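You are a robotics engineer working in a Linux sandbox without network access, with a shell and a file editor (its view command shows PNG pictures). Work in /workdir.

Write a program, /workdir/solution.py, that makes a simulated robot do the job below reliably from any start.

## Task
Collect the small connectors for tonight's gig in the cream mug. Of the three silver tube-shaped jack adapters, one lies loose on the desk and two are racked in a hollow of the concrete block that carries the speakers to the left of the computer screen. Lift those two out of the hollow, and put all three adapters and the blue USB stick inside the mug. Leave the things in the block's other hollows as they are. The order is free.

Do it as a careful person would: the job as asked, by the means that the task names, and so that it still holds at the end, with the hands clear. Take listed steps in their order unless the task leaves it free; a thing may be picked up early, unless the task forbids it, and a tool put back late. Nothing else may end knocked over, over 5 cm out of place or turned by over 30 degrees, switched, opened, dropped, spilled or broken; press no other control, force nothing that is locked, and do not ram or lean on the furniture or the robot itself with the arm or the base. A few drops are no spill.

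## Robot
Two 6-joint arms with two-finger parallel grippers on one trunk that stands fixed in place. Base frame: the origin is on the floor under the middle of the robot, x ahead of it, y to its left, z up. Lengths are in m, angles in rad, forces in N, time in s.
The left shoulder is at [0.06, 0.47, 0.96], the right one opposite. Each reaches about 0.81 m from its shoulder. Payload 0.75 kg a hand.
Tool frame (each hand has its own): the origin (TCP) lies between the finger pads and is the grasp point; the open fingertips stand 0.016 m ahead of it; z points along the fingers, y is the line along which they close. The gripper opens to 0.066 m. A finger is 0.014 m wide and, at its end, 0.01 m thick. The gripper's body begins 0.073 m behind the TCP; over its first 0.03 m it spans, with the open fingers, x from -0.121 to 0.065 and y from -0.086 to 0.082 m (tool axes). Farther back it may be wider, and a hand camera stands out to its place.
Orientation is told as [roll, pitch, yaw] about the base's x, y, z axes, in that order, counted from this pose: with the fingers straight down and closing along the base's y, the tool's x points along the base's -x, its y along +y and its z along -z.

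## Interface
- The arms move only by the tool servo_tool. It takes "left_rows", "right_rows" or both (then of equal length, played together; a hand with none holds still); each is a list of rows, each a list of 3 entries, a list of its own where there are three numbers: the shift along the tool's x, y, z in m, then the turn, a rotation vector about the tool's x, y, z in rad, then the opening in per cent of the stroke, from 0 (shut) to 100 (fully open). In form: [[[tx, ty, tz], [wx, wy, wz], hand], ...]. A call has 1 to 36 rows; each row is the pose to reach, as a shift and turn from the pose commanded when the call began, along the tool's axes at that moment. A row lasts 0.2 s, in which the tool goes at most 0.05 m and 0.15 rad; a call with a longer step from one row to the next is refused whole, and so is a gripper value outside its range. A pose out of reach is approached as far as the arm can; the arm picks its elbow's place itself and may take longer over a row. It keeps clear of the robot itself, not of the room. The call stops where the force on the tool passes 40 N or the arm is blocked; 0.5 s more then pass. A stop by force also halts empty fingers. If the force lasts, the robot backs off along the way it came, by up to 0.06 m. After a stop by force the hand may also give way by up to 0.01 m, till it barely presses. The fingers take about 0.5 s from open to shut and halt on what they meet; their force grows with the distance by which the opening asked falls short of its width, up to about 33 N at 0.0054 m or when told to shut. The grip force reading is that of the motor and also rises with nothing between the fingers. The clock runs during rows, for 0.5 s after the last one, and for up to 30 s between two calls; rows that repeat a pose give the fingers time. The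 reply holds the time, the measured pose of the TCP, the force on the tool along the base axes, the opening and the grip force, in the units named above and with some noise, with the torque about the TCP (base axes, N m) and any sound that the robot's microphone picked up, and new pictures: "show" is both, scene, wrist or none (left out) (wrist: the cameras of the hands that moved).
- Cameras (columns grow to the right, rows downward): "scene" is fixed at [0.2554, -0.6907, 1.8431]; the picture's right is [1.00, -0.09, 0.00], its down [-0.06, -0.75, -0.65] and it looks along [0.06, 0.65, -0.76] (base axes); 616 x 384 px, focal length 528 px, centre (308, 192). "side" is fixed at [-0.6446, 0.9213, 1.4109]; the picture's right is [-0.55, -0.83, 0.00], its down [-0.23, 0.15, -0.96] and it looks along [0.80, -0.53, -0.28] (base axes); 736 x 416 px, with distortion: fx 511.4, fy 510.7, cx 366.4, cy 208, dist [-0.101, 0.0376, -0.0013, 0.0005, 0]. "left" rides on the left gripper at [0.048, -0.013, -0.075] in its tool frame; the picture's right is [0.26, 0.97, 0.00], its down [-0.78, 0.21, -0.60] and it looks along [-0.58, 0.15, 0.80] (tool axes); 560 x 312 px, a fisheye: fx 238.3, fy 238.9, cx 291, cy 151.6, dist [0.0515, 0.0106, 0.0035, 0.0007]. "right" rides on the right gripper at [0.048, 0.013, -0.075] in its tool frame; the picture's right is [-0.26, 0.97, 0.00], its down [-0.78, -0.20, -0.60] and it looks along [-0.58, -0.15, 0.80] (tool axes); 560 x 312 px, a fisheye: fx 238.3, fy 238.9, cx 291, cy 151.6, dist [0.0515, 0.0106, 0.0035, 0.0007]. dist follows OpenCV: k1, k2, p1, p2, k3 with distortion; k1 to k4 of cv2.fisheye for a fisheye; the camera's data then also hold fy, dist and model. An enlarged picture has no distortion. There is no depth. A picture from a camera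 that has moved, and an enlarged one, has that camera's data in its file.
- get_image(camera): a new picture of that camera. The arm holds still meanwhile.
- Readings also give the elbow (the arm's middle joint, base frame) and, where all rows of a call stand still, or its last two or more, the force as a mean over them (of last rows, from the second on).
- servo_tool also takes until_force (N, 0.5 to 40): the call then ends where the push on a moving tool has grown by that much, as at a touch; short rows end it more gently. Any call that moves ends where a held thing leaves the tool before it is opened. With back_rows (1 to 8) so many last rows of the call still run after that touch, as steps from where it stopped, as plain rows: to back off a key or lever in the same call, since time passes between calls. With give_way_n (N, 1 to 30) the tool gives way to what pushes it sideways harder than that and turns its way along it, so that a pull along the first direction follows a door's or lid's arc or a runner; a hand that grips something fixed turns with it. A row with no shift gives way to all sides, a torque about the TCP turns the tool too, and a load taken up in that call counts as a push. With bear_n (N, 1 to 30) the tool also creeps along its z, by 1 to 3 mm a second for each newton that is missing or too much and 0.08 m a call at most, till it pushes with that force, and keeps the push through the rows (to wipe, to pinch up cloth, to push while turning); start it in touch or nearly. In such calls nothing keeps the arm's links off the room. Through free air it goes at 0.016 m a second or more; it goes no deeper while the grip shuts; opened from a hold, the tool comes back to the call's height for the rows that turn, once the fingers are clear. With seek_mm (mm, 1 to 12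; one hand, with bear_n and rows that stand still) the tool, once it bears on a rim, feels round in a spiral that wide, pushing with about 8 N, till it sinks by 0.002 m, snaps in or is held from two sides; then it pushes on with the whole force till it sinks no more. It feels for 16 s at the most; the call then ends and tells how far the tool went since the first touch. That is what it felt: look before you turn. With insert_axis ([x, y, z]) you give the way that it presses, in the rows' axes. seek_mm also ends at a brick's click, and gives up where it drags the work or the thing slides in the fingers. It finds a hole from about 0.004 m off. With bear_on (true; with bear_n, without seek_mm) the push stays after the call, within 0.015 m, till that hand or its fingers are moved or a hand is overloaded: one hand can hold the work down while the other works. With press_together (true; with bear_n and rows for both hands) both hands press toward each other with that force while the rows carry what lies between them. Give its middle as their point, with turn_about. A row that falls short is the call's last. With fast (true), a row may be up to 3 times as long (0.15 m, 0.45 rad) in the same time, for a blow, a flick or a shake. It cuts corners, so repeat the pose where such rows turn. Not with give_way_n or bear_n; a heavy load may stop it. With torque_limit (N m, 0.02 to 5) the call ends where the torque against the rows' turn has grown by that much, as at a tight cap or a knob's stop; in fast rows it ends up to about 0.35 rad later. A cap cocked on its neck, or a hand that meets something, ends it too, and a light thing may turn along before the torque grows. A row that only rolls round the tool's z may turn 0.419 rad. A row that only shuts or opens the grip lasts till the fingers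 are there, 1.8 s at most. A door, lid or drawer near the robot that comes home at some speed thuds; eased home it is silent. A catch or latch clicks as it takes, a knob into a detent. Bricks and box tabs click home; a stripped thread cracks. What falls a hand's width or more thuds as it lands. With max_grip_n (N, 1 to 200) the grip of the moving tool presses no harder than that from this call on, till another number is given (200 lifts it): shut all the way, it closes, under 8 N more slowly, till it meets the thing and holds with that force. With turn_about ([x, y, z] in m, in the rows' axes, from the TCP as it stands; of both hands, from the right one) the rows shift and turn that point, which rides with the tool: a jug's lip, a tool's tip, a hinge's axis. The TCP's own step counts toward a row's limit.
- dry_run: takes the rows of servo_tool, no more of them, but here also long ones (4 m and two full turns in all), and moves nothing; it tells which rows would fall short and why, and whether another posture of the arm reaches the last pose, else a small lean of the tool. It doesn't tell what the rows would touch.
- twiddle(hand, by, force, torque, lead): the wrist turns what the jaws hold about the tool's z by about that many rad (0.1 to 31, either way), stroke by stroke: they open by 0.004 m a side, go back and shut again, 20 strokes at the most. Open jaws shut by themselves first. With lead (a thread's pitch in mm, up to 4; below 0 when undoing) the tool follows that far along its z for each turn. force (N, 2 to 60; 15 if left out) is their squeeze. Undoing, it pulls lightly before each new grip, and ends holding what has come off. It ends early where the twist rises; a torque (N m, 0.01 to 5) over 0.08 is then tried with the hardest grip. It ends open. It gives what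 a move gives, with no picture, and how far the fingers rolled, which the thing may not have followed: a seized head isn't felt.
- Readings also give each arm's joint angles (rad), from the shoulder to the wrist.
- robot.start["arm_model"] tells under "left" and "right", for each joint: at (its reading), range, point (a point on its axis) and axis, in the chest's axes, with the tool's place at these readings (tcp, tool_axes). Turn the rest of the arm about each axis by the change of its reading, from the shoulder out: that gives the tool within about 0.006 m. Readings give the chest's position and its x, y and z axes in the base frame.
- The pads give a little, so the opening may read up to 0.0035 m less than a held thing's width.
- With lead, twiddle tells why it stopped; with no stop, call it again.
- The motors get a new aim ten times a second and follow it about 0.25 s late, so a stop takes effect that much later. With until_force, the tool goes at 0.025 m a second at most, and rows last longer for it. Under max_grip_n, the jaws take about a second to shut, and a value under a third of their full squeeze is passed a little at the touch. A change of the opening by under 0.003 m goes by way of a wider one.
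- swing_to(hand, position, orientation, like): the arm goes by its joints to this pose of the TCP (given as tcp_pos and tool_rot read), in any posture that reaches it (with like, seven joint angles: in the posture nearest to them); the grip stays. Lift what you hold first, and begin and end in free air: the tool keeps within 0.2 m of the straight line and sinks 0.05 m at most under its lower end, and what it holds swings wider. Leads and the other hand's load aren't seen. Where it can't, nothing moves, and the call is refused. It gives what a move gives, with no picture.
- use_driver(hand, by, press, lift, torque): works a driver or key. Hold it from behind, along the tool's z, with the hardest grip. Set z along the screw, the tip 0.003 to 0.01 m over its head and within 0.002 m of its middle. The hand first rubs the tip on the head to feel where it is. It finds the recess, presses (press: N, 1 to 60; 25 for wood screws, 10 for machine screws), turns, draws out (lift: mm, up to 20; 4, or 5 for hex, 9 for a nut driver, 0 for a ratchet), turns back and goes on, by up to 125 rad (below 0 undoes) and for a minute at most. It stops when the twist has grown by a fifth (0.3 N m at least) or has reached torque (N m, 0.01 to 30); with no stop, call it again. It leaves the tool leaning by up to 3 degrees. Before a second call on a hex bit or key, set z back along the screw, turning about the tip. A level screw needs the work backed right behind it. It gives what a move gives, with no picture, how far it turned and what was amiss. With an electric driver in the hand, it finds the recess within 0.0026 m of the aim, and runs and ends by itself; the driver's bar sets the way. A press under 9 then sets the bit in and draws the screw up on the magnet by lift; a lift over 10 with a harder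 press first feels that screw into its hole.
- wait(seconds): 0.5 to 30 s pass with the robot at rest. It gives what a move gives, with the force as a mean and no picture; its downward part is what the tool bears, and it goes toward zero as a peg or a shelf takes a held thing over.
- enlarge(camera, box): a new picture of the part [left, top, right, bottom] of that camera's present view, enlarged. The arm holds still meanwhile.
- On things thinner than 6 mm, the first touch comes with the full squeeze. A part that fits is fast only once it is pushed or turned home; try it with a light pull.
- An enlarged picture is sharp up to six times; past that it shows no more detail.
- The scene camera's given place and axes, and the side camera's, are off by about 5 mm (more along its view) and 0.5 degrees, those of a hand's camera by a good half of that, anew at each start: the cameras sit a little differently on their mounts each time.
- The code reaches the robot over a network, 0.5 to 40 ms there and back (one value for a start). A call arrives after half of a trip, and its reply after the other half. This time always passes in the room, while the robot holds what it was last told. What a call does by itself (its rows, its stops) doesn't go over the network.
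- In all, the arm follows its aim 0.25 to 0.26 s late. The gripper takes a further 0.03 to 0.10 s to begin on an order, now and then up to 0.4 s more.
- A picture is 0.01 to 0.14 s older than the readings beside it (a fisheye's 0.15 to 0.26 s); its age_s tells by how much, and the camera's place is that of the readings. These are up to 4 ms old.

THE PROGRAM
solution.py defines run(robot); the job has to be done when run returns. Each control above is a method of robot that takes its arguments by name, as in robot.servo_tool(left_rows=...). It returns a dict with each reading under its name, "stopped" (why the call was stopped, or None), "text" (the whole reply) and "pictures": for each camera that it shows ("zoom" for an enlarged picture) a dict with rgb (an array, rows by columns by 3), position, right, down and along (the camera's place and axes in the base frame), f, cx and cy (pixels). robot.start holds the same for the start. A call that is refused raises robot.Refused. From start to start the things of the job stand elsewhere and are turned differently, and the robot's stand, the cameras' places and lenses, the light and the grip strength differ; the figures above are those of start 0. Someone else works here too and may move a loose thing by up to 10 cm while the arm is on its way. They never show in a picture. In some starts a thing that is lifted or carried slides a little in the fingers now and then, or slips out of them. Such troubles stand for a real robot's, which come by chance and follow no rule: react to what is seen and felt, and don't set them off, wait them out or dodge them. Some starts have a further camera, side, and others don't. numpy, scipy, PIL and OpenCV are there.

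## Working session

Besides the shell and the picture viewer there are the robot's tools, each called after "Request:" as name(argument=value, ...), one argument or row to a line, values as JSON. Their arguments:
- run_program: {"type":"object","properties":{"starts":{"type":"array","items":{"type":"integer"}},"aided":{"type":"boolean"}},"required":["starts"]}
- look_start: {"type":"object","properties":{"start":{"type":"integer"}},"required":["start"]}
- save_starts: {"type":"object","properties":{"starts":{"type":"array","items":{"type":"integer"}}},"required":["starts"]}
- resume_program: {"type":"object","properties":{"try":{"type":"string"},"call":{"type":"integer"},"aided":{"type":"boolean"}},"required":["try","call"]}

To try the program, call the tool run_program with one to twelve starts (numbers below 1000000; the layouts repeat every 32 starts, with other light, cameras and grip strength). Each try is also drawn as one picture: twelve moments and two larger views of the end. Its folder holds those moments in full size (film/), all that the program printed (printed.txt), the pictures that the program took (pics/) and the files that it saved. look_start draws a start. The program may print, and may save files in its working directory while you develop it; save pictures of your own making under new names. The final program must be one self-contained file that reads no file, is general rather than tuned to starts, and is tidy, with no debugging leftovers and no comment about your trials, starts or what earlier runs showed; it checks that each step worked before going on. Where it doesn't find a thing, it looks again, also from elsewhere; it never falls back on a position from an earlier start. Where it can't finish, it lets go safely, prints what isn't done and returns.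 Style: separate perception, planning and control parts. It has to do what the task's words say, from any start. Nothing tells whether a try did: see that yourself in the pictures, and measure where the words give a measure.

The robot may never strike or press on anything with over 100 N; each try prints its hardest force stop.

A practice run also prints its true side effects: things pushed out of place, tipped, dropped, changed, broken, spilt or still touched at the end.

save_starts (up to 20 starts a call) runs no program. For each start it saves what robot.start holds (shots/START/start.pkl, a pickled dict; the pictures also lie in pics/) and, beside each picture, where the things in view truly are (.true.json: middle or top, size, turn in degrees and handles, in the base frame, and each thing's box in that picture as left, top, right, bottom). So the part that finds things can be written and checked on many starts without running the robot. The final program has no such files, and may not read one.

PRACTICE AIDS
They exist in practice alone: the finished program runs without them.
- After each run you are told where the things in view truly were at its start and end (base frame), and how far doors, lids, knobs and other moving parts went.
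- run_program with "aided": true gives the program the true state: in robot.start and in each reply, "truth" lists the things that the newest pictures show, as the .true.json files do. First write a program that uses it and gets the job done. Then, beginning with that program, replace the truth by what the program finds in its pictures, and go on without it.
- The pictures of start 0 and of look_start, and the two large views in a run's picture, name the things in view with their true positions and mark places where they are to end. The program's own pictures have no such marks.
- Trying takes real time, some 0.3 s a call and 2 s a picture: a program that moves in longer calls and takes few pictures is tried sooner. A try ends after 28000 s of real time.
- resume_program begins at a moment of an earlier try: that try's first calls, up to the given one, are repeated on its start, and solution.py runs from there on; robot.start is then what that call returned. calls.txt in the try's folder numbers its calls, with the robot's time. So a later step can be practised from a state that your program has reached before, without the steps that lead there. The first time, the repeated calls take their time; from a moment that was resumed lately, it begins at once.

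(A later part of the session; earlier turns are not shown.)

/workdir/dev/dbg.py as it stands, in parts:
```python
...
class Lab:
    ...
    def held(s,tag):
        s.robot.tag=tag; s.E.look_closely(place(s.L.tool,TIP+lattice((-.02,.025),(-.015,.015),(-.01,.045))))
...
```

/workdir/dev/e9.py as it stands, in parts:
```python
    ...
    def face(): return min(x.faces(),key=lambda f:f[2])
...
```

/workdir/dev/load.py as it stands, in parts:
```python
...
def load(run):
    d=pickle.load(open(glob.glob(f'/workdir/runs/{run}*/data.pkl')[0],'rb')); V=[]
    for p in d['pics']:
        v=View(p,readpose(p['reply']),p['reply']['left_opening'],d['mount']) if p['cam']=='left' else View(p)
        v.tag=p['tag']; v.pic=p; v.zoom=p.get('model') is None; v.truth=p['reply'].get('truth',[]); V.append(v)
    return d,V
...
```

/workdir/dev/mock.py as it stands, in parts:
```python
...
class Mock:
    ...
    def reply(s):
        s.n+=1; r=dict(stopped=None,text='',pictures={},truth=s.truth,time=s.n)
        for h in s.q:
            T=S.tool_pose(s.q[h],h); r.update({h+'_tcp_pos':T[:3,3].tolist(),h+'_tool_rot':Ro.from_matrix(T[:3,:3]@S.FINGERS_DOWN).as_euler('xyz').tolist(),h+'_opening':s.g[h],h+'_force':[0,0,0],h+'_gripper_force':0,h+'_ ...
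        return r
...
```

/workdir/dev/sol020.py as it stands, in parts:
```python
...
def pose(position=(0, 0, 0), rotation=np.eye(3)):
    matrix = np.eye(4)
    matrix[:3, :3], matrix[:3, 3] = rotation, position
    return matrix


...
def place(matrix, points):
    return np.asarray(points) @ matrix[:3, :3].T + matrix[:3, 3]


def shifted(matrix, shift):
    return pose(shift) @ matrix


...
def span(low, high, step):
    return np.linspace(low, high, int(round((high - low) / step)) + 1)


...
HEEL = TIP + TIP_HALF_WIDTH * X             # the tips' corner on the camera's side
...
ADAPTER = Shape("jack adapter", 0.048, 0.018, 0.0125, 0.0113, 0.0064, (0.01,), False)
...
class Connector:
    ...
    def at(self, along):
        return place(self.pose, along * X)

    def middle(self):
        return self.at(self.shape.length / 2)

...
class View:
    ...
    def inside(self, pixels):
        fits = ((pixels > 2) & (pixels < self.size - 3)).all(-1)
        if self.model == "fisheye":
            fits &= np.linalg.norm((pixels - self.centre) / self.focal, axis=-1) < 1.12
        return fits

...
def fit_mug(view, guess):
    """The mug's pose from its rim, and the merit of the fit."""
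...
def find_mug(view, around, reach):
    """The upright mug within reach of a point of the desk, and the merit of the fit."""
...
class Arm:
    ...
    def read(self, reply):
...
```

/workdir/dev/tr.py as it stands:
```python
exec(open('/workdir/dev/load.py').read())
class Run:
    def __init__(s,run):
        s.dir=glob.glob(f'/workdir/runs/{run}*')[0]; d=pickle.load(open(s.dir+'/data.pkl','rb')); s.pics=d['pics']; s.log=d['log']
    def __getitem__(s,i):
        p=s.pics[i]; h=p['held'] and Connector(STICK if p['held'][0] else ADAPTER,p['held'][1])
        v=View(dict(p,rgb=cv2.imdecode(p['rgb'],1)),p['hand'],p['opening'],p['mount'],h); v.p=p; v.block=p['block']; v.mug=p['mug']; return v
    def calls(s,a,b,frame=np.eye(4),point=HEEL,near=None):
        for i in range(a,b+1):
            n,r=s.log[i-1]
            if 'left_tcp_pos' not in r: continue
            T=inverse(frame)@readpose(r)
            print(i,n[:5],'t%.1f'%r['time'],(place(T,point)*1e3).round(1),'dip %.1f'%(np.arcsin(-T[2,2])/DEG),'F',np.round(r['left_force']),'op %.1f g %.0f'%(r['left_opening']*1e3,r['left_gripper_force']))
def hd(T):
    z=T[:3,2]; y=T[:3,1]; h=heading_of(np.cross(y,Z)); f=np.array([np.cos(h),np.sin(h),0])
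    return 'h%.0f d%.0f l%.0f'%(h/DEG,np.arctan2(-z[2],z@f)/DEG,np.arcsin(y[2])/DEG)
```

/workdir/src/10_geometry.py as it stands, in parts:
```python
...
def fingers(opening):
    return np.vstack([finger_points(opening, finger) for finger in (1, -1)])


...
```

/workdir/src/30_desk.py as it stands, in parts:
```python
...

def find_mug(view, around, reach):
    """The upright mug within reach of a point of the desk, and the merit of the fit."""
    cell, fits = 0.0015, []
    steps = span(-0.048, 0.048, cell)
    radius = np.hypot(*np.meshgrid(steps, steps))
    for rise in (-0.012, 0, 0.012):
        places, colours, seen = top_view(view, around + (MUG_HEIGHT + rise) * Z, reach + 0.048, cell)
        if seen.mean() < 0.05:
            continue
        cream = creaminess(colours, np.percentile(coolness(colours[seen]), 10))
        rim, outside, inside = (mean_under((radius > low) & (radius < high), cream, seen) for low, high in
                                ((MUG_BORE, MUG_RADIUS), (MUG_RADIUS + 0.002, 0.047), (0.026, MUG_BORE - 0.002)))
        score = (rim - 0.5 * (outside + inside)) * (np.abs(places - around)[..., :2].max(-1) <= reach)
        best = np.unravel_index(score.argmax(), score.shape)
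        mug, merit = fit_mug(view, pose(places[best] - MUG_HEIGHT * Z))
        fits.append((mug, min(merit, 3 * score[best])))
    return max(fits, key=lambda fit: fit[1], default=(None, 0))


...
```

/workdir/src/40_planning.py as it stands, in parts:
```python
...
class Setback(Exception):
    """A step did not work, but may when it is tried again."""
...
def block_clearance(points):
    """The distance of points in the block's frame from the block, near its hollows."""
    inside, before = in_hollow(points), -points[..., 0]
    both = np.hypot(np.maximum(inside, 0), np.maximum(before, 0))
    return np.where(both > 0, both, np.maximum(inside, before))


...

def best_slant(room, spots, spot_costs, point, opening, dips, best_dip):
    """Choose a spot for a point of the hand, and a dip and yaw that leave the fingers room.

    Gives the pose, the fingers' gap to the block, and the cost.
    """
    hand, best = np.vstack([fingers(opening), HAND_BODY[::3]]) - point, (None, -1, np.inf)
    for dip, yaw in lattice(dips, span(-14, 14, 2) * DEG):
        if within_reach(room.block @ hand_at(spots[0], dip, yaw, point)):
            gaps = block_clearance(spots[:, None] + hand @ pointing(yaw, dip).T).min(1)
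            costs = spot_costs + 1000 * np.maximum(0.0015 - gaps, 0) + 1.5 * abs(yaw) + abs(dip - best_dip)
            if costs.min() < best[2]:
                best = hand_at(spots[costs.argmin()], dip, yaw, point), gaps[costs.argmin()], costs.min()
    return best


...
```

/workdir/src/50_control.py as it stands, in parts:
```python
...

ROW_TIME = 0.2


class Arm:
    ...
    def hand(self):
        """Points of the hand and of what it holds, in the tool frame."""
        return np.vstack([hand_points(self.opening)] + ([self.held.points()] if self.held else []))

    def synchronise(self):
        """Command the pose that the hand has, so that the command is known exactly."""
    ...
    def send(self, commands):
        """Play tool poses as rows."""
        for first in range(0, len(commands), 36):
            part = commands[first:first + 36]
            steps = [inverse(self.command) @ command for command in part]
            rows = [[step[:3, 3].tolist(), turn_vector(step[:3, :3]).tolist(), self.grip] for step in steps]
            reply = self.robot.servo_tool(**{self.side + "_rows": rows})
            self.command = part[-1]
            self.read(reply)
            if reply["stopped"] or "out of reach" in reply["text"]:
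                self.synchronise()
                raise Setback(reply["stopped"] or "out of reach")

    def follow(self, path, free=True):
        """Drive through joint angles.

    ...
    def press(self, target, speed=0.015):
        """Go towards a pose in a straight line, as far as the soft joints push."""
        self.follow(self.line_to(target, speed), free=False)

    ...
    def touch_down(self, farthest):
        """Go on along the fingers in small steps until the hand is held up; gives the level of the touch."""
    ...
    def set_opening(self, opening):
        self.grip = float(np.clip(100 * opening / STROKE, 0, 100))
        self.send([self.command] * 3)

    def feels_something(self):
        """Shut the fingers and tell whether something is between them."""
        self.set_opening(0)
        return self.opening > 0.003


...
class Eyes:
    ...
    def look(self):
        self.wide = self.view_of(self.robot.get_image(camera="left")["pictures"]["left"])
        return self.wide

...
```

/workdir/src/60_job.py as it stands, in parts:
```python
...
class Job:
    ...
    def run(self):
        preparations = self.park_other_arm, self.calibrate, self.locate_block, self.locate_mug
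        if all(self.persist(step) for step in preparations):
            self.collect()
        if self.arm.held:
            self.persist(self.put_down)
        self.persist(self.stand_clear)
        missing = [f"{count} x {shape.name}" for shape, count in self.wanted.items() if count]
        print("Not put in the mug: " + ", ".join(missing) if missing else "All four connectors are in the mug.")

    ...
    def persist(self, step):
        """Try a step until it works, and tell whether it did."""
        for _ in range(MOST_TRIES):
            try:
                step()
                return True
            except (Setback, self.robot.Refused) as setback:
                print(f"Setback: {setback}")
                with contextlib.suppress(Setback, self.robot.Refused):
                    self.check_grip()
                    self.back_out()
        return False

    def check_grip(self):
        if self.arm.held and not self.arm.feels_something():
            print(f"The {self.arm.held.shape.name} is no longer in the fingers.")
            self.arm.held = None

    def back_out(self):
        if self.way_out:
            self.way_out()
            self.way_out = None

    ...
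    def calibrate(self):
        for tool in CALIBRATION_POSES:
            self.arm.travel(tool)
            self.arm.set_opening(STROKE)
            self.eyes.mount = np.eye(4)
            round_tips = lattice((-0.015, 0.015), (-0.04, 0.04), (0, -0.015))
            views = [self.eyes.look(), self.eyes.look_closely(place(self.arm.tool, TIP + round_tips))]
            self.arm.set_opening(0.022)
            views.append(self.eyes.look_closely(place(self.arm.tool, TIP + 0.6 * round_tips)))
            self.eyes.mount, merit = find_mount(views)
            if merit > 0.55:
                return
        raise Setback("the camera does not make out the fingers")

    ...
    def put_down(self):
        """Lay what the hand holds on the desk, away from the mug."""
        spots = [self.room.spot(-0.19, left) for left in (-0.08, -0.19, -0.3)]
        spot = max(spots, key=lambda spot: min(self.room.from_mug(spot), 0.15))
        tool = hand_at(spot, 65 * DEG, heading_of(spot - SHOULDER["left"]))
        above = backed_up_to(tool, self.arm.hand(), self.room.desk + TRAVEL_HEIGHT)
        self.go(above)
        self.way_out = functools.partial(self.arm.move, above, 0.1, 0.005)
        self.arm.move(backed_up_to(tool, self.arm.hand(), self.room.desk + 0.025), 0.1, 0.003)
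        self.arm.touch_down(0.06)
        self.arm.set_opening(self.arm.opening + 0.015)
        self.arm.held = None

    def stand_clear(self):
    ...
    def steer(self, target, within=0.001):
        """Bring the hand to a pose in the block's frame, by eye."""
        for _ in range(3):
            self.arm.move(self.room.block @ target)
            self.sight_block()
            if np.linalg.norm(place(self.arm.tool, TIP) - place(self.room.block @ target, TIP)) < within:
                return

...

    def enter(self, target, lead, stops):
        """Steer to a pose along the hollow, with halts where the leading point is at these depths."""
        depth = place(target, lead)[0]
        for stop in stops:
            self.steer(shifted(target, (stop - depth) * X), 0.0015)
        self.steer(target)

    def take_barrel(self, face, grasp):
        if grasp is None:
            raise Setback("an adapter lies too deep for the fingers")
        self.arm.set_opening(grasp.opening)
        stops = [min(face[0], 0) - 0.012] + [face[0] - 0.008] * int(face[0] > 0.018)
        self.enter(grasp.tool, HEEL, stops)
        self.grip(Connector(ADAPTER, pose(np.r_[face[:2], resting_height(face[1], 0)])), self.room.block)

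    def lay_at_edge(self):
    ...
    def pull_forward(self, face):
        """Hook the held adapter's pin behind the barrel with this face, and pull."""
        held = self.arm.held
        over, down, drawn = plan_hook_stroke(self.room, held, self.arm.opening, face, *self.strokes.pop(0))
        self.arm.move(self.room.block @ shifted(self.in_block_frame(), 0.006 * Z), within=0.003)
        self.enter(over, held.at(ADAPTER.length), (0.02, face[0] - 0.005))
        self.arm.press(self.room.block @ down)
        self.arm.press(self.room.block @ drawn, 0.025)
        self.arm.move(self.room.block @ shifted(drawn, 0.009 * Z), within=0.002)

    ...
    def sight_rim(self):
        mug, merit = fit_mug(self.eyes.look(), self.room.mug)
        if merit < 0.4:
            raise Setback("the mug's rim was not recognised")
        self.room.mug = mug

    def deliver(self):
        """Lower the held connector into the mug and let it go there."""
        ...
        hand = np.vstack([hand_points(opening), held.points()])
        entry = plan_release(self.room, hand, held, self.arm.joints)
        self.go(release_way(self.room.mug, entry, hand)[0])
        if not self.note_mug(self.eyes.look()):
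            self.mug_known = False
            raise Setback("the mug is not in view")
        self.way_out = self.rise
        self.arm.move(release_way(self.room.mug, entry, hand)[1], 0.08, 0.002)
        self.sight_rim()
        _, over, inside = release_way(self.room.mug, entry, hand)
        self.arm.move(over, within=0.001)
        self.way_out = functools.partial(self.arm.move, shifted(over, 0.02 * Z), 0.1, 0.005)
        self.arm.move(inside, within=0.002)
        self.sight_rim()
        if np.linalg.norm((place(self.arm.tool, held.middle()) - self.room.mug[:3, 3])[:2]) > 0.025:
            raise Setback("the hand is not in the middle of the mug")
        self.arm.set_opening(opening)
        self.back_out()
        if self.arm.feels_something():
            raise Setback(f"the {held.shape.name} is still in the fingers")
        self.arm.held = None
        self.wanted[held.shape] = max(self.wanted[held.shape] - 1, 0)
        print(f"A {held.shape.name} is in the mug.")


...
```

```bash
cd /workdir; cat > tmp/a.py <<'E'
import pickle,numpy as np
np.set_printoptions(precision=1,suppress=True,linewidth=200)
O=pickle.load(open('tmp/cmds020.pkl','rb'))
for o in O:
    if 32<=o['call']<=42 or 90<=o['call']<=100 or 118<=o['call']<=136:
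        s='%3d'%o['call']
        for j in (1,2,4):
            c=np.array([o['c0'][j]]+[c[j] for c in o['cmd']])
            drv=c[-2] if len(c)>4 else c[-1]
            s+=' | j%d c0-q0 %6.1f drv-q0 %6.1f drv-q %6.1f end-q %6.1f dq %6.1f L %s'%(j,(c[0]-o['q0'][j])*1e3,(drv-o['q0'][j])*1e3,(drv-o['q'][j])*1e3,(c[-1]-o['q'][j])*1e3,(o['q'][j]-o['q0'][j])*1e3,o['learnt'][j]*1e3) if j==1 else ' | j%d drv-q %6.1f end-q %6.1f dq %6.1f %s'%(j,(drv-o['q'][j])*1e3,(c[-1]-o['q'][j])*1e3,(o['q'][j]-o['q0'][j])*1e3,o['learnt'][j]*1e3)
        print(s)
E
python3 tmp/a.py
```

```text
 32 | j1 c0-q0  -24.0 drv-q0  -24.0 drv-q  -23.8 end-q  -23.8 dq   -0.1 L [2.1 1.4] | j2 drv-q   -3.9 end-q   -3.9 dq   -1.6 [-1.1  1.1] | j4 drv-q    0.5 end-q    0.5 dq    1.5 [ 2.9 -1.4]
 33 | j1 c0-q0  -23.8 drv-q0   40.9 drv-q   -5.1 end-q  -25.9 dq   46.0 L [2.1 1.4] | j2 drv-q  -14.5 end-q   -7.4 dq  -71.2 [-1.1  1.1] | j4 drv-q   -1.5 end-q    0.1 dq  -19.4 [ 2.9 -1.4]
 34 | j1 c0-q0  -25.9 drv-q0  -47.6 drv-q  -43.0 end-q  -22.6 dq   -4.6 L [0.7 1.1] | j2 drv-q   -6.1 end-q   -6.1 dq   -1.1 [-1.3  1.2] | j4 drv-q    1.1 end-q    1.1 dq    0.1 [ 1.2 -1.2]
 35 | j1 c0-q0  -22.6 drv-q0   -1.9 drv-q   -5.4 end-q  -25.3 dq    3.5 L [1.6 0.6] | j2 drv-q   -7.9 end-q   -7.9 dq    0.6 [-1.3  1.2] | j4 drv-q    1.8 end-q    1.8 dq   -0.5 [ 1.2 -1.2]
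 37 | j1 c0-q0  -25.3 drv-q0  -24.4 drv-q  -25.1 end-q  -25.1 dq    0.7 L [1.2 0.4] | j2 drv-q   -4.5 end-q  -11.7 dq   10.1 [-1.3  1.2] | j4 drv-q    0.4 end-q    2.2 dq   -6.0 [ 1.2 -1.2]
 38 | j1 c0-q0  -25.1 drv-q0  -24.4 drv-q  -23.9 end-q  -23.9 dq   -0.4 L [1.2 0.4] | j2 drv-q  -12.3 end-q   -6.0 dq   -7.6 [-3.2  0.4] | j4 drv-q    2.1 end-q    2.1 dq   -0.4 [ 1.7 -1.3]
 39 | j1 c0-q0  -23.9 drv-q0  -24.4 drv-q  -24.6 end-q  -24.6 dq    0.2 L [1.2 0.4] | j2 drv-q    1.8 end-q   -4.0 dq   -0.9 [-2.1 -0.1] | j4 drv-q    1.0 end-q    1.0 dq    0.7 [ 1.7 -1.3]
 40 | j1 c0-q0  -24.6 drv-q0  -24.4 drv-q  -24.7 end-q  -24.7 dq    0.3 L [1.2 0.4] | j2 drv-q    3.2 end-q   -3.3 dq    0.4 [-1.   0.5] | j4 drv-q    0.8 end-q    0.8 dq    0.8 [ 1.7 -1.3]
 42 | j1 c0-q0  -24.7 drv-q0   20.6 drv-q    4.4 end-q  -15.7 dq   16.2 L [1.2 0.4] | j2 drv-q  -21.7 end-q  -14.8 dq  -37.1 [-0.1  0.9] | j4 drv-q  -33.6 end-q  -31.8 dq   -3.6 [ 1.7 -1.3]
 90 | j1 c0-q0  -24.6 drv-q0  -24.6 drv-q  -23.6 end-q  -23.6 dq   -1.0 L [0.4 1. ] | j2 drv-q   -3.0 end-q   -3.0 dq   -1.7 [ 1.9 -0.1] | j4 drv-q    1.3 end-q    1.3 dq   -0.6 [1.8 0.5]
 91 | j1 c0-q0  -23.6 drv-q0   23.4 drv-q   -4.6 end-q  -24.9 dq   28.1 L [0.4 1. ] | j2 drv-q  -13.8 end-q   -7.9 dq  -42.9 [ 1.9 -0.1] | j4 drv-q   -2.3 end-q    1.2 dq  -56.8 [1.8 0.5]
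 93 | j1 c0-q0  -24.9 drv-q0   -0.4 drv-q   -1.8 end-q  -22.1 dq    1.5 L [0.5 1. ] | j2 drv-q  -18.6 end-q  -12.4 dq    2.6 [-0.4  0.2] | j4 drv-q    4.0 end-q    4.0 dq   -2.6 [1.4 0.5]
 95 | j1 c0-q0  -22.1 drv-q0   21.8 drv-q   -4.7 end-q  -25.5 dq   26.5 L [1.6 1.2] | j2 drv-q  -12.4 end-q   -5.8 dq  -51.5 [-2.8  0.6] | j4 drv-q   -7.0 end-q   -3.5 dq  -37.2 [1.4 0.5]
 96 | j1 c0-q0  -25.5 drv-q0  -25.0 drv-q  -23.1 end-q  -23.1 dq   -1.9 L [1.2 1.2] | j2 drv-q   -2.1 end-q   -8.6 dq    4.0 [-1.5  0.5] | j4 drv-q   -1.4 end-q    2.2 dq   -8.3 [-1.1  0.7]
 98 | j1 c0-q0  -23.1 drv-q0  -23.1 drv-q  -23.2 end-q  -23.2 dq    0.1 L [1.2 1.2] | j2 drv-q   -8.0 end-q   -8.0 dq   -0.6 [-1.9  0.3] | j4 drv-q    2.2 end-q    2.2 dq   -0.0 [0.1 0.6]
 99 | j1 c0-q0  -23.2 drv-q0  -54.7 drv-q  -36.8 end-q  -16.1 dq  -17.8 L [1.2 1.2] | j2 drv-q    0.4 end-q   -5.9 dq    6.9 [-1.9  0.3] | j4 drv-q   -0.1 end-q   -3.6 dq   14.7 [0.1 0.6]
100 | j1 c0-q0  -16.1 drv-q0    6.6 drv-q    6.8 end-q  -12.4 dq   -0.2 L [ 4.7 -0.3] | j2 drv-q    0.8 end-q   -5.7 dq    0.4 [-1.3  0.5] | j4 drv-q   -7.4 end-q   -4.6 dq   -0.4 [-1.3 -0.3]
118 | j1 c0-q0  -22.9 drv-q0  -22.9 drv-q  -22.7 end-q  -22.7 dq   -0.2 L [1.5 0.4] | j2 drv-q   -4.1 end-q   -4.1 dq    0.3 [3.1 1.8] | j4 drv-q   -1.1 end-q   -1.1 dq    1.4 [1.2 0.6]
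119 | j1 c0-q0  -22.7 drv-q0   22.1 drv-q   -3.5 end-q  -23.0 dq   25.6 L [1.5 0.4] | j2 drv-q   -3.8 end-q  -11.5 dq   14.2 [3.1 1.8] | j4 drv-q    1.7 end-q    5.3 dq -109.0 [1.2 0.6]
120 | j1 c0-q0  -23.0 drv-q0  -23.3 drv-q  -23.6 end-q  -23.6 dq    0.3 L [2.  0.5] | j2 drv-q  -11.9 end-q   -4.4 dq  -13.5 [-2.3  1.5] | j4 drv-q    4.5 end-q    1.1 dq    6.8 [3.7 0.4]
121 | j1 c0-q0  -23.6 drv-q0  -23.3 drv-q  -24.6 end-q  -24.6 dq    1.3 L [2.  0.5] | j2 drv-q   -2.4 end-q   -9.3 dq    6.5 [-0.6  0.8] | j4 drv-q    1.5 end-q    1.5 dq    1.1 [ 2.6 -0.1]
122 | j1 c0-q0  -24.6 drv-q0  -23.3 drv-q  -21.4 end-q  -21.4 dq   -1.9 L [2.  0.5] | j2 drv-q  -11.0 end-q   -4.5 dq   -5.6 [-1.4  0.6] | j4 drv-q   -0.1 end-q    2.8 dq   -4.0 [ 2.6 -0.1]
124 | j1 c0-q0  -21.4 drv-q0    0.9 drv-q   -1.8 end-q  -21.5 dq    2.7 L [2.  0.5] | j2 drv-q   -4.9 end-q  -12.4 dq    6.5 [-2.3  1.5] | j4 drv-q    3.3 end-q    3.3 dq    0.5 [3.7 0.4]
125 | j1 c0-q0  -21.5 drv-q0   -0.8 drv-q   -5.0 end-q  -24.8 dq    4.2 L [2.8 0.6] | j2 drv-q  -10.9 end-q   -3.9 dq   -9.5 [-3.3  1. ] | j4 drv-q    1.6 end-q    1.6 dq    2.1 [3.7 0.4]
126 | j1 c0-q0  -24.8 drv-q0  -45.2 drv-q  -41.0 end-q  -21.4 dq   -4.1 L [2.1 0.5] | j2 drv-q   -1.4 end-q   -7.7 dq    5.1 [-2.   0.3] | j4 drv-q    5.3 end-q    5.3 dq   -1.6 [3.7 0.4]
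128 | j1 c0-q0  -21.4 drv-q0   19.3 drv-q   -6.7 end-q  -26.8 dq   26.0 L [2.8 0.6] | j2 drv-q  -11.3 end-q   -4.3 dq  -44.0 [-3.3  1. ] | j4 drv-q   -3.0 end-q    0.4 dq  -34.5 [3.7 0.4]
130 | j1 c0-q0  -26.8 drv-q0  -48.7 drv-q  -47.7 end-q  -27.9 dq   -0.9 L [1.6 0.3] | j2 drv-q    1.6 end-q   -4.9 dq    1.6 [-1.6  0.5] | j4 drv-q   -0.4 end-q    3.2 dq   -4.4 [2.2 0.6]
131 | j1 c0-q0  -27.9 drv-q0  -49.4 drv-q  -45.6 end-q  -25.3 dq   -3.8 L [0.4 0.8] | j2 drv-q    3.5 end-q   -3.3 dq   -0.7 [-0.8  0.8] | j4 drv-q    1.1 end-q    1.1 dq    1.5 [2.5 0.6]
132 | j1 c0-q0  -25.3 drv-q0  -25.5 drv-q  -25.1 end-q  -25.1 dq   -0.5 L [0.5 0.8] | j2 drv-q    2.6 end-q   -4.6 dq    2.1 [0.1 1.1] | j4 drv-q   -2.1 end-q   -2.1 dq    4.7 [2.5 0.6]
134 | j1 c0-q0  -25.1 drv-q0  -25.1 drv-q  -24.5 end-q  -24.5 dq   -0.6 L [0.4 0.8] | j2 drv-q   -5.3 end-q   -5.3 dq    0.8 [-0.8  0.8] | j4 drv-q   -2.0 end-q   -2.0 dq   -0.1 [2.5 0.6]
135 | j1 c0-q0  -24.5 drv-q0  -54.3 drv-q  -42.3 end-q  -22.1 dq  -12.0 L [0.4 0.8] | j2 drv-q   -0.8 end-q   -7.6 dq    9.0 [-0.8  0.8] | j4 drv-q    5.2 end-q    1.6 dq   12.2 [2.5 0.6]
136 | j1 c0-q0  -22.1 drv-q0  -84.6 drv-q  -46.5 end-q  -27.3 dq  -38.1 L [1.4 0.5] | j2 drv-q    5.2 end-q   -1.5 dq   65.5 [-1.   0.7] | j4 drv-q    1.6 end-q   -1.9 dq   92.6 [2.2 0.4]
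```

```bash
cd /workdir; cat > tmp/a.py <<'E'
exec(open('/workdir/dev/tr.py').read())
R=Run('020')
ims=[]
for i in (46,47,49,50,61,62,63,77,78,79,81,84,87,90):
    v=R[i]; m,me=fit_mug(v,v.mug); m2,me2=find_mug(v,v.mug[:3,3],0.13); m3,me3=find_mug(v,v.mug[:3,3],0.02)
    print(i,'cam over rim %.0f'%((v.camera[2,3]-v.mug[2,3]-.095)*1e3),'fit',((m[:3,3]-v.mug[:3,3])*1e3).round(1),'%.2f'%me,'find',((m2[:3,3]-v.mug[:3,3])*1e3).round(1),'%.2f'%me2,((m3[:3,3]-v.mug[:3,3])*1e3).round(1),'%.2f'%me3)
E
python3 tmp/a.py; cat dev/load.py
```

```text
46 cam over rim 187 fit [ 1.5 -3.7 -3. ] 0.63 find [ 1.6 -3.7 -3.1] 0.61 [ 1.6 -3.6 -2.9] 0.61
47 cam over rim 150 fit [-0.6 -1.1  3.5] 0.40 find [ 2.   0.9 -9.5] 0.44 [-0.7 -1.2  3.4] 0.42
49 cam over rim 148 fit [-0.6 -1.4  2.6] 0.41 find [  2.    0.7 -11.9] 0.41 [-0.6 -1.5  2.4] 0.42
50 cam over rim 78 fit [-0.8 -2.3 -1.4] 0.44 find [-1.4 -3.8 -6.3] 0.42 [-1.3 -3.7 -6. ] 0.45
61 cam over rim 153 fit [1.6 1.1 0.3] 0.13 find [-0.2  6.6  2.6] 0.55 [-0.3  6.6  2.7] 0.57
62 cam over rim 116 fit [-0.2 -1.3 -1.3] 0.47 find [-0.2 -1.3 -1.3] 0.49 [-0.2 -1.4 -1.3] 0.47
63 cam over rim 44 fit [-0.3 -2.8 -1.5] 0.41 find [-2.3 -3.2  0.2] 0.36 [-0.4 -2.8 -1.7] 0.43
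77 cam over rim 142 fit [ 3.9 -0.1  2.9] 0.58 find [ 3.9 -0.2  3. ] 0.57 [ 4.  -0.2  2.9] 0.56
78 cam over rim 104 fit [-0.8 -0.8  0. ] 0.42 find [-0.8 -0.8  0.1] 0.44 [-0.8 -0.8 -0. ] 0.44
79 cam over rim 38 fit [-0.1 -0.1  0. ] 0.19 find [-2.5 -2.   2.2] 0.41 [-2.8 -1.8  2.5] 0.43
81 cam over rim 103 fit [ 0.  -2.  -1.5] 0.43 find [-0.1 -2.  -1.8] 0.46 [-0.  -2.  -1.8] 0.43
84 cam over rim 103 fit [-0.4  0.5  0.8] 0.41 find [-0.2 -1.5  0.1] 0.55 [-0.4  0.5  0.9] 0.44
87 cam over rim 102 fit [-0.3 -0.7 -0.1] 0.41 find [ 0.1 -3.  -1.1] 0.51 [-0.3 -0.7  0.2] 0.43
90 cam over rim 100 fit [-0.9  0.4 -2.1] 0.43 find [-1.   0.4 -2.2] 0.42 [-0.9  0.5 -2. ] 0.41
import glob,pickle,sys,time,json
sys.path.insert(0,'/workdir/dev'); from sheet import sheet
for _f in sorted(glob.glob('/workdir/src/*.py')): exec(compile(open(_f).read(),_f,'exec'))
np.set_printoptions(precision=4,suppress=True,linewidth=170)
def oldview(p,mount=np.eye(4)): return View(p,pose(p['tcp'],p['R']),p['open'],mount)
def readpose(r,side='left'): return pose(r[side+'_tcp_pos'],Rotation.from_euler('xyz',r[side+'_tool_rot']).as_matrix()@FINGERS_DOWN)
def six(T): return np.r_[T[:3,3]*1e3,turn_vector(T[:3,:3])/DEG].round(1)
def draw(v,curves,k=2,col=(0,255,0),im=None,gamma=1,r=1):
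    if im is None: im=cv2.resize((255*(v.rgb/255)**gamma).astype(np.uint8),None,fx=k,fy=k,interpolation=cv2.INTER_CUBIC)
    for u in np.vstack(curves):
        if np.all(abs(u)<1e4): cv2.circle(im,tuple(np.round((u+.5)*k-.5).astype(int).tolist()),r,col,-1)
    return im
def load(run):
    d=pickle.load(open(glob.glob(f'/workdir/runs/{run}*/data.pkl')[0],'rb')); V=[]
    for p in d['pics']:
        v=View(p,readpose(p['reply']),p['reply']['left_opening'],d['mount']) if p['cam']=='left' else View(p)
        v.tag=p['tag']; v.pic=p; v.zoom=p.get('model') is None; v.truth=p['reply'].get('truth',[]); V.append(v)
    return d,V
def img(v): return v.rgb.astype(np.uint8)
def trueblock(c): return level_pose(np.array([.743,.219,.994])+c+turn(28*DEG*Z)@[-.13,.1069,0],28*DEG)
def truefaces(truth,B0):
    o=[]
    for t in truth:
        if t['name']=='jack adapter' and t['centre'][2]>.95:
            a=np.radians(t['yaw']+90); o.append(np.r_[place(inverse(B0),np.array(t['centre'])-.024*np.array([np.cos(a),np.sin(a),0]))[:2]*1e3,t['yaw']+62].round(1))
    return o
```

```bash
cd /workdir; python3 - <<'E'
import re
def sub(f,a,b):
    s=open(f).read(); assert s.count(a)==1,(f,a,s.count(a)); open(f,'w').write(s.replace(a,b))
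J='src/60_job.py'; P='src/40_planning.py'; C='src/50_control.py'
sub(J,'''    def enter(self, target, lead, stops):
        """Steer to a pose along the hollow, with halts where the leading point is at these depths."""
        depth = place(target, lead)[0]
        for stop in stops:
            self.steer(shifted(target, (stop - depth) * X), 0.0015)
        self.steer(target)
''','''    def enter(self, target, lead, stops):
        """Steer along the hollow, high enough to clear its lip, halting with the leading point at these depths."""
        depth = place(target, lead)[0]
        for stop in stops:
            self.steer(raised(shifted(target, (stop - depth) * X), self.arm.hand()), 0.002)
''')
sub(J,'''        stops = [min(face[0], 0) - 0.012] + [face[0] - 0.008] * int(face[0] > 0.018)
        self.enter(grasp.tool, HEEL, stops)
''','''        stops = [min(face[0], 0) - 0.012] + [face[0] - 0.008] * int(face[0] > 0.018)
        self.enter(grasp.tool, HEEL, stops + [place(grasp.tool, HEEL)[0]])
        self.arm.press(self.room.block @ shifted(grasp.tool, -0.002 * Z))
''')
sub(J,'''        self.enter(over, held.at(ADAPTER.length), (0.02, face[0] - 0.005))
''','''        self.enter(over, held.at(ADAPTER.length), (0.02, face[0] - 0.005))
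        self.steer(over)
''')
sub(P,'''def best_slant(''','''def raised(tool, hand):
    """The pose, lifted off the hollow's floor as far as gives the hand more room."""
    lifts = np.outer(span(0, 0.006, 0.001), Z)
    return shifted(tool, lifts[block_clearance(place(tool, hand) + lifts[:, None]).min(1).argmax()])


def best_slant(''')
sub(J,'''        mug, merit = fit_mug(self.eyes.look(), self.room.mug)
        if merit < 0.4:''','''        mug, merit = find_mug(self.eyes.look(), self.room.mug[:3, 3], 0.02, (0,))
        if merit < 0.3:''')
sub(J,'''        self.room.mug = mug

    def deliver''','''        self.room.mug = pose(mug[:3, 3], self.room.mug[:3, :3])

    def deliver''')
sub('src/30_desk.py','def find_mug(view, around, reach):','def find_mug(view, around, reach, rises=(-0.012, 0, 0.012)):')
sub('src/30_desk.py','for rise in (-0.012, 0, 0.012):','for rise in rises:')
sub(J,'''        self.sight_rim()
        if np.linalg.norm((place(self.arm.tool, held.middle()) - self.room.mug[:3, 3])[:2]) > 0.025:
            raise Setback("the hand is not in the middle of the mug")
''','''        if np.linalg.norm(self.arm.tool[:3, 3] - inside[:3, 3]) > 0.007:
            raise Setback("the hand did not get into the mug")
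''')
sub(J,'''        self.arm.touch_down(0.06)
''','''        with contextlib.suppress(Setback):
            self.arm.touch_down(0.07)
''')
sub(C,'''                raise Setback(reply["stopped"] or "out of reach")
''','''                raise Setback(reply["stopped"] or "out of reach")
            if self.held and self.opening < 0.003:
                raise Setback("the fingers are empty")
''')
sub(C,'''        self.set_opening(0)
        return self.opening > 0.003
''','''        if self.opening > 0.003:
            self.held, held = None, self.held
            self.set_opening(0)
            self.held = held
        return self.opening > 0.003
''')
E
grep -n "feels_something" src/*.py
```

```text
src/50_control.py:162:    def feels_something(self):
src/60_job.py:73:        if self.arm.held and not self.arm.feels_something():
src/60_job.py:89:        if not self.arm.feels_something() or self.arm.opening > shape.width + 0.007:
src/60_job.py:383:        if self.arm.feels_something():
```

```bash
cd /workdir; cat > tmp/ed.py <<'E'
def sub(f,a,b):
    s=open(f).read(); assert s.count(a)==1,(f,a,s.count(a)); open(f,'w').write(s.replace(a,b))
J='src/60_job.py'; P='src/40_planning.py'; C='src/50_control.py'; D='src/30_desk.py'; G='src/10_geometry.py'; B='src/25_block.py'; V='src/20_camera.py'; T='dev/trace.py'
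E
python3 - <<'E'
exec(open('tmp/ed.py').read())
sub(C,'''        if self.opening > 0.003:
            self.held, held = None, self.held
            self.set_opening(0)
            self.held = held
        return self.opening > 0.003
''','''        self.set_opening(0)
        return self.opening > EMPTY

    def release(self, opening):
        self.held = None
        self.set_opening(opening)
''')
sub(C,'''            if reply["stopped"] or "out of reach" in reply["text"]:
                self.synchronise()
                raise Setback(reply["stopped"] or "out of reach")
            if self.held and self.opening < 0.003:
                raise Setback("the fingers are empty")
''','''            halted = reply["stopped"] or "out of reach" in reply["text"]
            if halted:
                self.synchronise()
            if self.held and self.opening < EMPTY:
                lost, self.held = self.held, None
                raise Setback(f"the {lost.shape.name} has slipped out of the fingers")
            if halted:
                raise Setback(reply["stopped"] or "a pose is out of reach")
''')
sub(C,'ROW_TIME = 0.2\n','ROW_TIME = 0.2\nEMPTY = 0.003       # shut fingers that read less than this hold nothing\n')
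sub(J,'''                    self.check_grip()
                    self.back_out()
        return False

    def check_grip(self):
        if self.arm.held and not self.arm.feels_something():
            print(f"The {self.arm.held.shape.name} is no longer in the fingers.")
            self.arm.held = None
''','''                    self.back_out()
        return False
''')
sub(J,'''        self.arm.set_opening(self.arm.opening + 0.015)
        self.arm.held = None
''','''        self.arm.release(self.arm.opening + 0.015)
''')
sub(J,'''        self.arm.set_opening(0.022)
        self.arm.held = None
''','''        self.arm.release(0.022)
''')
sub(J,'''        self.back_out()
        self.check_grip()
        held = self.arm.held
''','''        self.back_out()
        held = self.arm.held
''')
sub(J,'''        self.arm.set_opening(opening)
        self.back_out()
        if self.arm.feels_something():
            raise Setback(f"the {held.shape.name} is still in the fingers")
        self.arm.held = None
        self.wanted[held.shape] = max(self.wanted[held.shape] - 1, 0)
''','''        self.arm.release(opening)
        self.back_out()
        if self.arm.feels_something():
            self.arm.held = held
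            raise Setback(f"the {held.shape.name} is still in the fingers")
        self.wanted[held.shape] = max(self.wanted[held.shape] - 1, 0)
''')
sub(J,'''print("Not put in the mug: "''','''print("Not seen to go into the mug: "''')
E
./mk.sh dev/trace.py
```

```text
(no output)
```

Request:
run_program(
  starts=[65,66,68],
  aided=true,
)

```text
start 65: the program ran to its end; ended at 553 s after 318 calls; force stops 3, the hardest at 47 N; side effects: none; picture: runs/021_start65/film.png
truly, at the start (base frame, m): jack adapter middle [0.692, 0.283, 1.0], turned -58.0 degrees; mug middle [0.464, 0.033, 0.847], turned -85.0 degrees; jack adapter middle [0.714, 0.25, 1.0], turned -60.0 degrees; jack adapter middle [0.524, 0.13, 0.806], turned -90.0 degrees; usb stick middle [0.596, 0.07, 0.804], turned -90.0 degrees; piano c 2 key middle [0.442, -0.048, 0.73], turned to -0.0 degrees (shut 0.0, open 3.0); piano d 2 key middle [0.443, -0.072, 0.731], turned to -0.0 degrees (shut 0.0, open 3.0); piano e 2 key middle [0.442, -0.096, 0.73], turned to -0.0 degrees (shut 0.0, open 3.0); piano f 2 key middle [0.441, -0.119, 0.73], turned to -0.0 degrees (shut 0.0, open 3.0); floor lamp switch middle [0.635, 0.93, 0.991], turned to 24.0 degrees (shut 0.0, open 24.0); piano g 2 key middle [0.442, -0.142, 0.73], turned to -0.0 degrees (shut 0.0, open 3.0); piano a 2 key middle [0.442, -0.167, 0.73], turned to -0.0 degrees (shut 0.0, open 3.0); piano b 2 key middle [0.441, -0.19, 0.73], turned to -0.0 degrees (shut 0.0, open 3.0); ctrl key middle [0.49, -0.289, 0.807], slid to -0.0 (shut 0.0, open 0.002); piano c 3 key middle [0.442, -0.213, 0.73], turned to -0.0 degrees (shut 0.0, open 3.0); piano d 3 key middle [0.443, -0.237, 0.731], turned to -0.0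 degrees (shut 0.0, open 3.0)
truly, at the end (base frame, m): jack adapter middle [0.457, 0.055, 0.812], turned -99.0 degrees; mug middle [0.464, 0.033, 0.847], turned -85.0 degrees; jack adapter middle [0.472, 0.048, 0.816], turned -53.0 degrees; jack adapter middle [0.454, 0.047, 0.817], turned 2.0 degrees; usb stick middle [0.459, 0.049, 0.826], turned -125.0 degrees; recorder power button middle [0.606, 0.314, 0.875], slid to -0.0 (shut 0.0, open 0.002); recorder new button middle [0.61, 0.296, 0.875], slid to -0.0 (shut 0.0, open 0.002); recorder check button middle [0.614, 0.278, 0.875], slid to -0.0 (shut 0.0, open 0.002); recorder play button middle [0.618, 0.26, 0.875], slid to -0.0 (shut 0.0, open 0.002); recorder record button middle [0.622, 0.242, 0.875], slid to -0.0 (shut 0.0, open 0.002); portable recorder middle [0.638, 0.283, 0.848], turned -78.0 degrees; pocket tuner middle [0.761, 0.176, 1.013], turned -59.0 degrees; left key middle [0.483, -0.561, 0.807], slid to -0.0 (shut 0.0, open 0.002); down key middle [0.482, -0.58, 0.807], slid to -0.0 (shut 0.0, open 0.002); ctrl key middle [0.484, -0.529, 0.807], slid to -0.0 (shut 0.0, open 0.002); right key middle [0.482, -0.599, 0.807], slid to -0.0 (shut 0.0, open 0.002)
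truly, parts that move: piano c 2 key turns from 0 (shut) to 3 (open) degrees: -0 at the start, -0 to -0 on the way, -0 at the end; piano d 2 key turns from 0 (shut) to 3 (open) degrees: -0 at the start, -0 to -0 on the way, -0 at the end; piano e 2 key turns from 0 (shut) to 3 (open) degrees: -0 at the start, -0 to -0 on the way, -0 at the end; piano f 2 key turns from 0 (shut) to 3 (open) degrees: -0 at the start, -0 to -0 on the way, -0 at the end; floor lamp switch turns from 0 (shut) to 24 (open) degrees: 24 at the start, 24 to 24 on the way, 24 at the end; piano g 2 key turns from 0 (shut) to 3 (open) degrees: -0 at the start, -0 to -0 on the way, -0 at the end; piano a 2 key turns from 0 (shut) to 3 (open) degrees: -0 at the start, -0 to -0 on the way, -0 at the end; piano b 2 key turns from 0 (shut) to 3 (open) degrees: -0 at the start, -0 to -0 on the way, -0 at the end
Setback: stopped in row 5 (left hand): the force on the tool passed its limit at 40 N (the readings are from after the stop); the commanded pose is now the measured one
Setback: stopped in row 5 (left hand): the force on the tool passed its limit at 40 N (the readings are from after the stop); the commanded pose is now the measured one
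A jack adapter is in the mug.
Setback: stopped in row 5 (left hand): the force on the tool passed its limit at 47 N (the readings are from after the stop); the commanded pose is now the measured one
A jack adapter is in the mug.
A jack adapter is in the mug.
Setback: the fingers did not get the USB stick
A USB stick is in the mug.
All four connectors are in the mug.
calls 318 pics 87 cpu 91

start 66: the program ran to its end; ended at 933 s after 518 calls; force stops 9, the hardest at 40 N; side effects: none; picture: runs/021_start66/film.png
truly, at the start (base frame, m): jack adapter middle [0.642, 0.333, 1.0], turned -58.0 degrees; mug middle [0.426, 0.073, 0.847], turned 24.0 degrees; jack adapter middle [0.664, 0.3, 1.0], turned -60.0 degrees; jack adapter middle [0.474, 0.18, 0.806], turned -90.0 degrees; usb stick middle [0.546, 0.12, 0.804], turned -90.0 degrees; ctrl key middle [0.44, -0.239, 0.807], slid to -0.0 (shut 0.0, open 0.002); fn key middle [0.439, -0.263, 0.807], slid to -0.0 (shut 0.0, open 0.002); shift key middle [0.458, -0.249, 0.809], slid to -0.0 (shut 0.0, open 0.002); piano g 2 key middle [0.392, -0.093, 0.73], turned to -0.0 degrees (shut 0.0, open 3.0); piano f 2 key middle [0.391, -0.069, 0.73], turned to -0.0 degrees (shut 0.0, open 3.0); piano a 2 key middle [0.392, -0.117, 0.73], turned to -0.0 degrees (shut 0.0, open 3.0); piano e 2 key middle [0.392, -0.047, 0.73], turned to -0.0 degrees (shut 0.0, open 3.0); piano b 2 key middle [0.391, -0.141, 0.73], turned to -0.0 degrees (shut 0.0, open 3.0); caps key middle [0.476, -0.245, 0.81], slid to -0.0 (shut 0.0, open 0.002); piano d 2 key middle [0.393, -0.022, 0.731], turned to -0.0 degrees (shut 0.0, open 3.0); piano c 3 key middle [0.392, -0.163, 0.73], turned to -0.0 degrees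 (shut 0.0, open 3.0)
truly, at the end (base frame, m): jack adapter middle [0.416, 0.053, 0.813], turned 124.0 degrees; mug middle [0.426, 0.073, 0.847], turned 24.0 degrees; jack adapter middle [0.413, 0.083, 0.813], turned 83.0 degrees; jack adapter middle [0.411, 0.066, 0.813], turned -72.0 degrees; usb stick middle [0.405, 0.065, 0.823], turned -68.0 degrees; recorder play button middle [0.568, 0.31, 0.875], slid to -0.0 (shut 0.0, open 0.002); recorder record button middle [0.572, 0.292, 0.875], slid to -0.0 (shut 0.0, open 0.002); recorder check button middle [0.564, 0.328, 0.875], slid to -0.0 (shut 0.0, open 0.002); recorder new button middle [0.56, 0.346, 0.875], slid to -0.0 (shut 0.0, open 0.002); recorder power button middle [0.556, 0.364, 0.875], slid to -0.0 (shut 0.0, open 0.002); portable recorder middle [0.588, 0.333, 0.848], turned -78.0 degrees; pocket tuner middle [0.711, 0.226, 1.013], turned -59.0 degrees; right key middle [0.432, -0.549, 0.807], slid to -0.0 (shut 0.0, open 0.002); pad 0 key middle [0.431, -0.581, 0.807], slid to -0.0 (shut 0.0, open 0.002); down key middle [0.432, -0.53, 0.807], slid to -0.0 (shut 0.0, open 0.002); left key middle [0.433, -0.511, 0.807], slid to -0.0 (shut 0.0, open 0.002)
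truly, parts that move: ctrl key slides from 0 (shut) to 2 (open) mm: -0 at the start, -0 to -0 on the way, -0 at the end; fn key slides from 0 (shut) to 2 (open) mm: -0 at the start, -0 to -0 on the way, -0 at the end; shift key slides from 0 (shut) to 2 (open) mm: -0 at the start, -0 to -0 on the way, -0 at the end; piano g 2 key turns from 0 (shut) to 3 (open) degrees: -0 at the start, -0 to -0 on the way, -0 at the end; piano f 2 key turns from 0 (shut) to 3 (open) degrees: -0 at the start, -0 to -0 on the way, -0 at the end; piano a 2 key turns from 0 (shut) to 3 (open) degrees: -0 at the start, -0 to -0 on the way, -0 at the end; piano e 2 key turns from 0 (shut) to 3 (open) degrees: -0 at the start, -0 to -0 on the way, -0 at the end; piano b 2 key turns from 0 (shut) to 3 (open) degrees: -0 at the start, -0 to -0 on the way, -0 at the end
Setback: stopped in row 6 (left hand): the force on the tool passed its limit at 40 N (the readings are from after the stop); the commanded pose is now the measured one
Setback: stopped in row 5 (left hand): the force on the tool passed its limit at 40 N (the readings are from after the stop); the commanded pose is now the measured one
A jack adapter is in the mug.
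A jack adapter is in the mug.
A jack adapter is in the mug.
Setback: the USB stick is not where it was
Setback: stopped in row 5 (left hand): the force on the tool passed its limit at 40 N (the readings are from after the stop); the commanded pose is now the measured one
Setback: the fingers did not get round the USB stick
Setback: the USB stick is not where it was
Setback: stopped in row 5 (left hand): the force on the tool passed its limit at 40 N (the readings are from after the stop); the commanded pose is now the measured one
Setback: stopped in row 9 (left hand): the force on the tool passed its limit at 40 N (the readings are from after the stop); the commanded pose is now the measured one
Setback: the USB stick is not where it was
Setback: stopped in row 5 (left hand): the force on the tool passed its limit at 40 N (the readings are from after the stop); the commanded pose is now the measured one
Setback: the USB stick is not where it was
Setback: stopped in row 5 (left hand): the force on the tool passed its limit at 40 N (the readings are from after the stop); the commanded pose is now the measured one
Setback: stopped in row 5 (left hand): the force on the tool passed its limit at 40 N (the readings are from after the stop); the commanded pose is now the measured one
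Setback: the USB stick is not where it was
Setback: stopped in row 5 (left hand): the force on the tool passed its limit at 40 N (the readings are from after the stop); the commanded pose is now the measured one
Setback: the USB stick is not where it was
A USB stick is in the mug.
All four connectors are in the mug.
calls 518 pics 122 cpu 142

start 68: the program ran to its end; ended at 401 s after 228 calls; force stops 0; side effects: none; picture: runs/021_start68/film.png
truly, at the start (base frame, m): jack adapter middle [0.642, 0.283, 1.0], turned -58.0 degrees; mug middle [0.446, 0.039, 0.847], turned 91.0 degrees; jack adapter middle [0.664, 0.25, 1.0], turned -60.0 degrees; jack adapter middle [0.474, 0.13, 0.806], turned -90.0 degrees; usb stick middle [0.546, 0.07, 0.804], turned -90.0 degrees; floor lamp switch middle [0.585, 0.93, 0.991], turned to 24.0 degrees (shut 0.0, open 24.0); piano e 2 key middle [0.392, -0.096, 0.73], turned to -0.0 degrees (shut 0.0, open 3.0); piano f 2 key middle [0.391, -0.119, 0.73], turned to -0.0 degrees (shut 0.0, open 3.0); piano d 2 key middle [0.393, -0.072, 0.731], turned to -0.0 degrees (shut 0.0, open 3.0); piano c 2 key middle [0.392, -0.048, 0.73], turned to -0.0 degrees (shut 0.0, open 3.0); piano g 2 key middle [0.392, -0.142, 0.73], turned to -0.0 degrees (shut 0.0, open 3.0); ctrl key middle [0.44, -0.289, 0.807], slid to -0.0 (shut 0.0, open 0.002); piano a 2 key middle [0.392, -0.167, 0.73], turned to -0.0 degrees (shut 0.0, open 3.0); piano b 2 key middle [0.391, -0.19, 0.73], turned to -0.0 degrees (shut 0.0, open 3.0); interface link button middle [0.575, -0.129, 0.836], slid to -0.0 (shut 0.0, open 0.002); shift key middle [0.458, -0.299, 0.809], slid to -0.0 (shut 0.0, open 0.002)
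truly, at the end (base frame, m): jack adapter middle [0.407, 0.06, 0.812], turned -29.0 degrees; mug middle [0.402, 0.077, 0.847], turned 95.0 degrees; jack adapter middle [0.395, 0.073, 0.812], turned -34.0 degrees; jack adapter middle [0.415, 0.071, 0.816], turned -97.0 degrees; usb stick middle [0.411, 0.056, 0.823], turned -63.0 degrees; recorder new button middle [0.56, 0.296, 0.875], slid to -0.0 (shut 0.0, open 0.002); recorder power button middle [0.556, 0.314, 0.875], slid to -0.0 (shut 0.0, open 0.002); recorder check button middle [0.564, 0.278, 0.875], slid to -0.0 (shut 0.0, open 0.002); recorder play button middle [0.568, 0.26, 0.875], slid to -0.0 (shut 0.0, open 0.002); recorder record button middle [0.572, 0.242, 0.875], slid to -0.0 (shut 0.0, open 0.002); portable recorder middle [0.588, 0.283, 0.848], turned -78.0 degrees; pocket tuner middle [0.711, 0.176, 1.013], turned -59.0 degrees; left key middle [0.433, -0.561, 0.807], slid to -0.0 (shut 0.0, open 0.002); ctrl key middle [0.434, -0.529, 0.807], slid to -0.0 (shut 0.0, open 0.002); down key middle [0.432, -0.58, 0.807], slid to -0.0 (shut 0.0, open 0.002); right key middle [0.432, -0.599, 0.807], slid to -0.0 (shut 0.0, open 0.002)
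truly, parts that move: floor lamp switch turns from 0 (shut) to 24 (open) degrees: 24 at the start, 24 to 24 on the way, 24 at the end; piano e 2 key turns from 0 (shut) to 3 (open) degrees: -0 at the start, -0 to -0 on the way, -0 at the end; piano f 2 key turns from 0 (shut) to 3 (open) degrees: -0 at the start, -0 to -0 on the way, -0 at the end; piano d 2 key turns from 0 (shut) to 3 (open) degrees: -0 at the start, -0 to -0 on the way, -0 at the end; piano c 2 key turns from 0 (shut) to 3 (open) degrees: -0 at the start, -0 to -0 on the way, -0 at the end; piano g 2 key turns from 0 (shut) to 3 (open) degrees: -0 at the start, -0 to -0 on the way, -0 at the end; ctrl key slides from 0 (shut) to 2 (open) mm: -0 at the start, -0 to -0 on the way, -0 at the end; piano a 2 key turns from 0 (shut) to 3 (open) degrees: -0 at the start, -0 to -0 on the way, -0 at the end
A jack adapter is in the mug.
A jack adapter is in the mug.
A jack adapter is in the mug.
A USB stick is in the mug.
All four connectors are in the mug.
calls 228 pics 56 cpu 56
```

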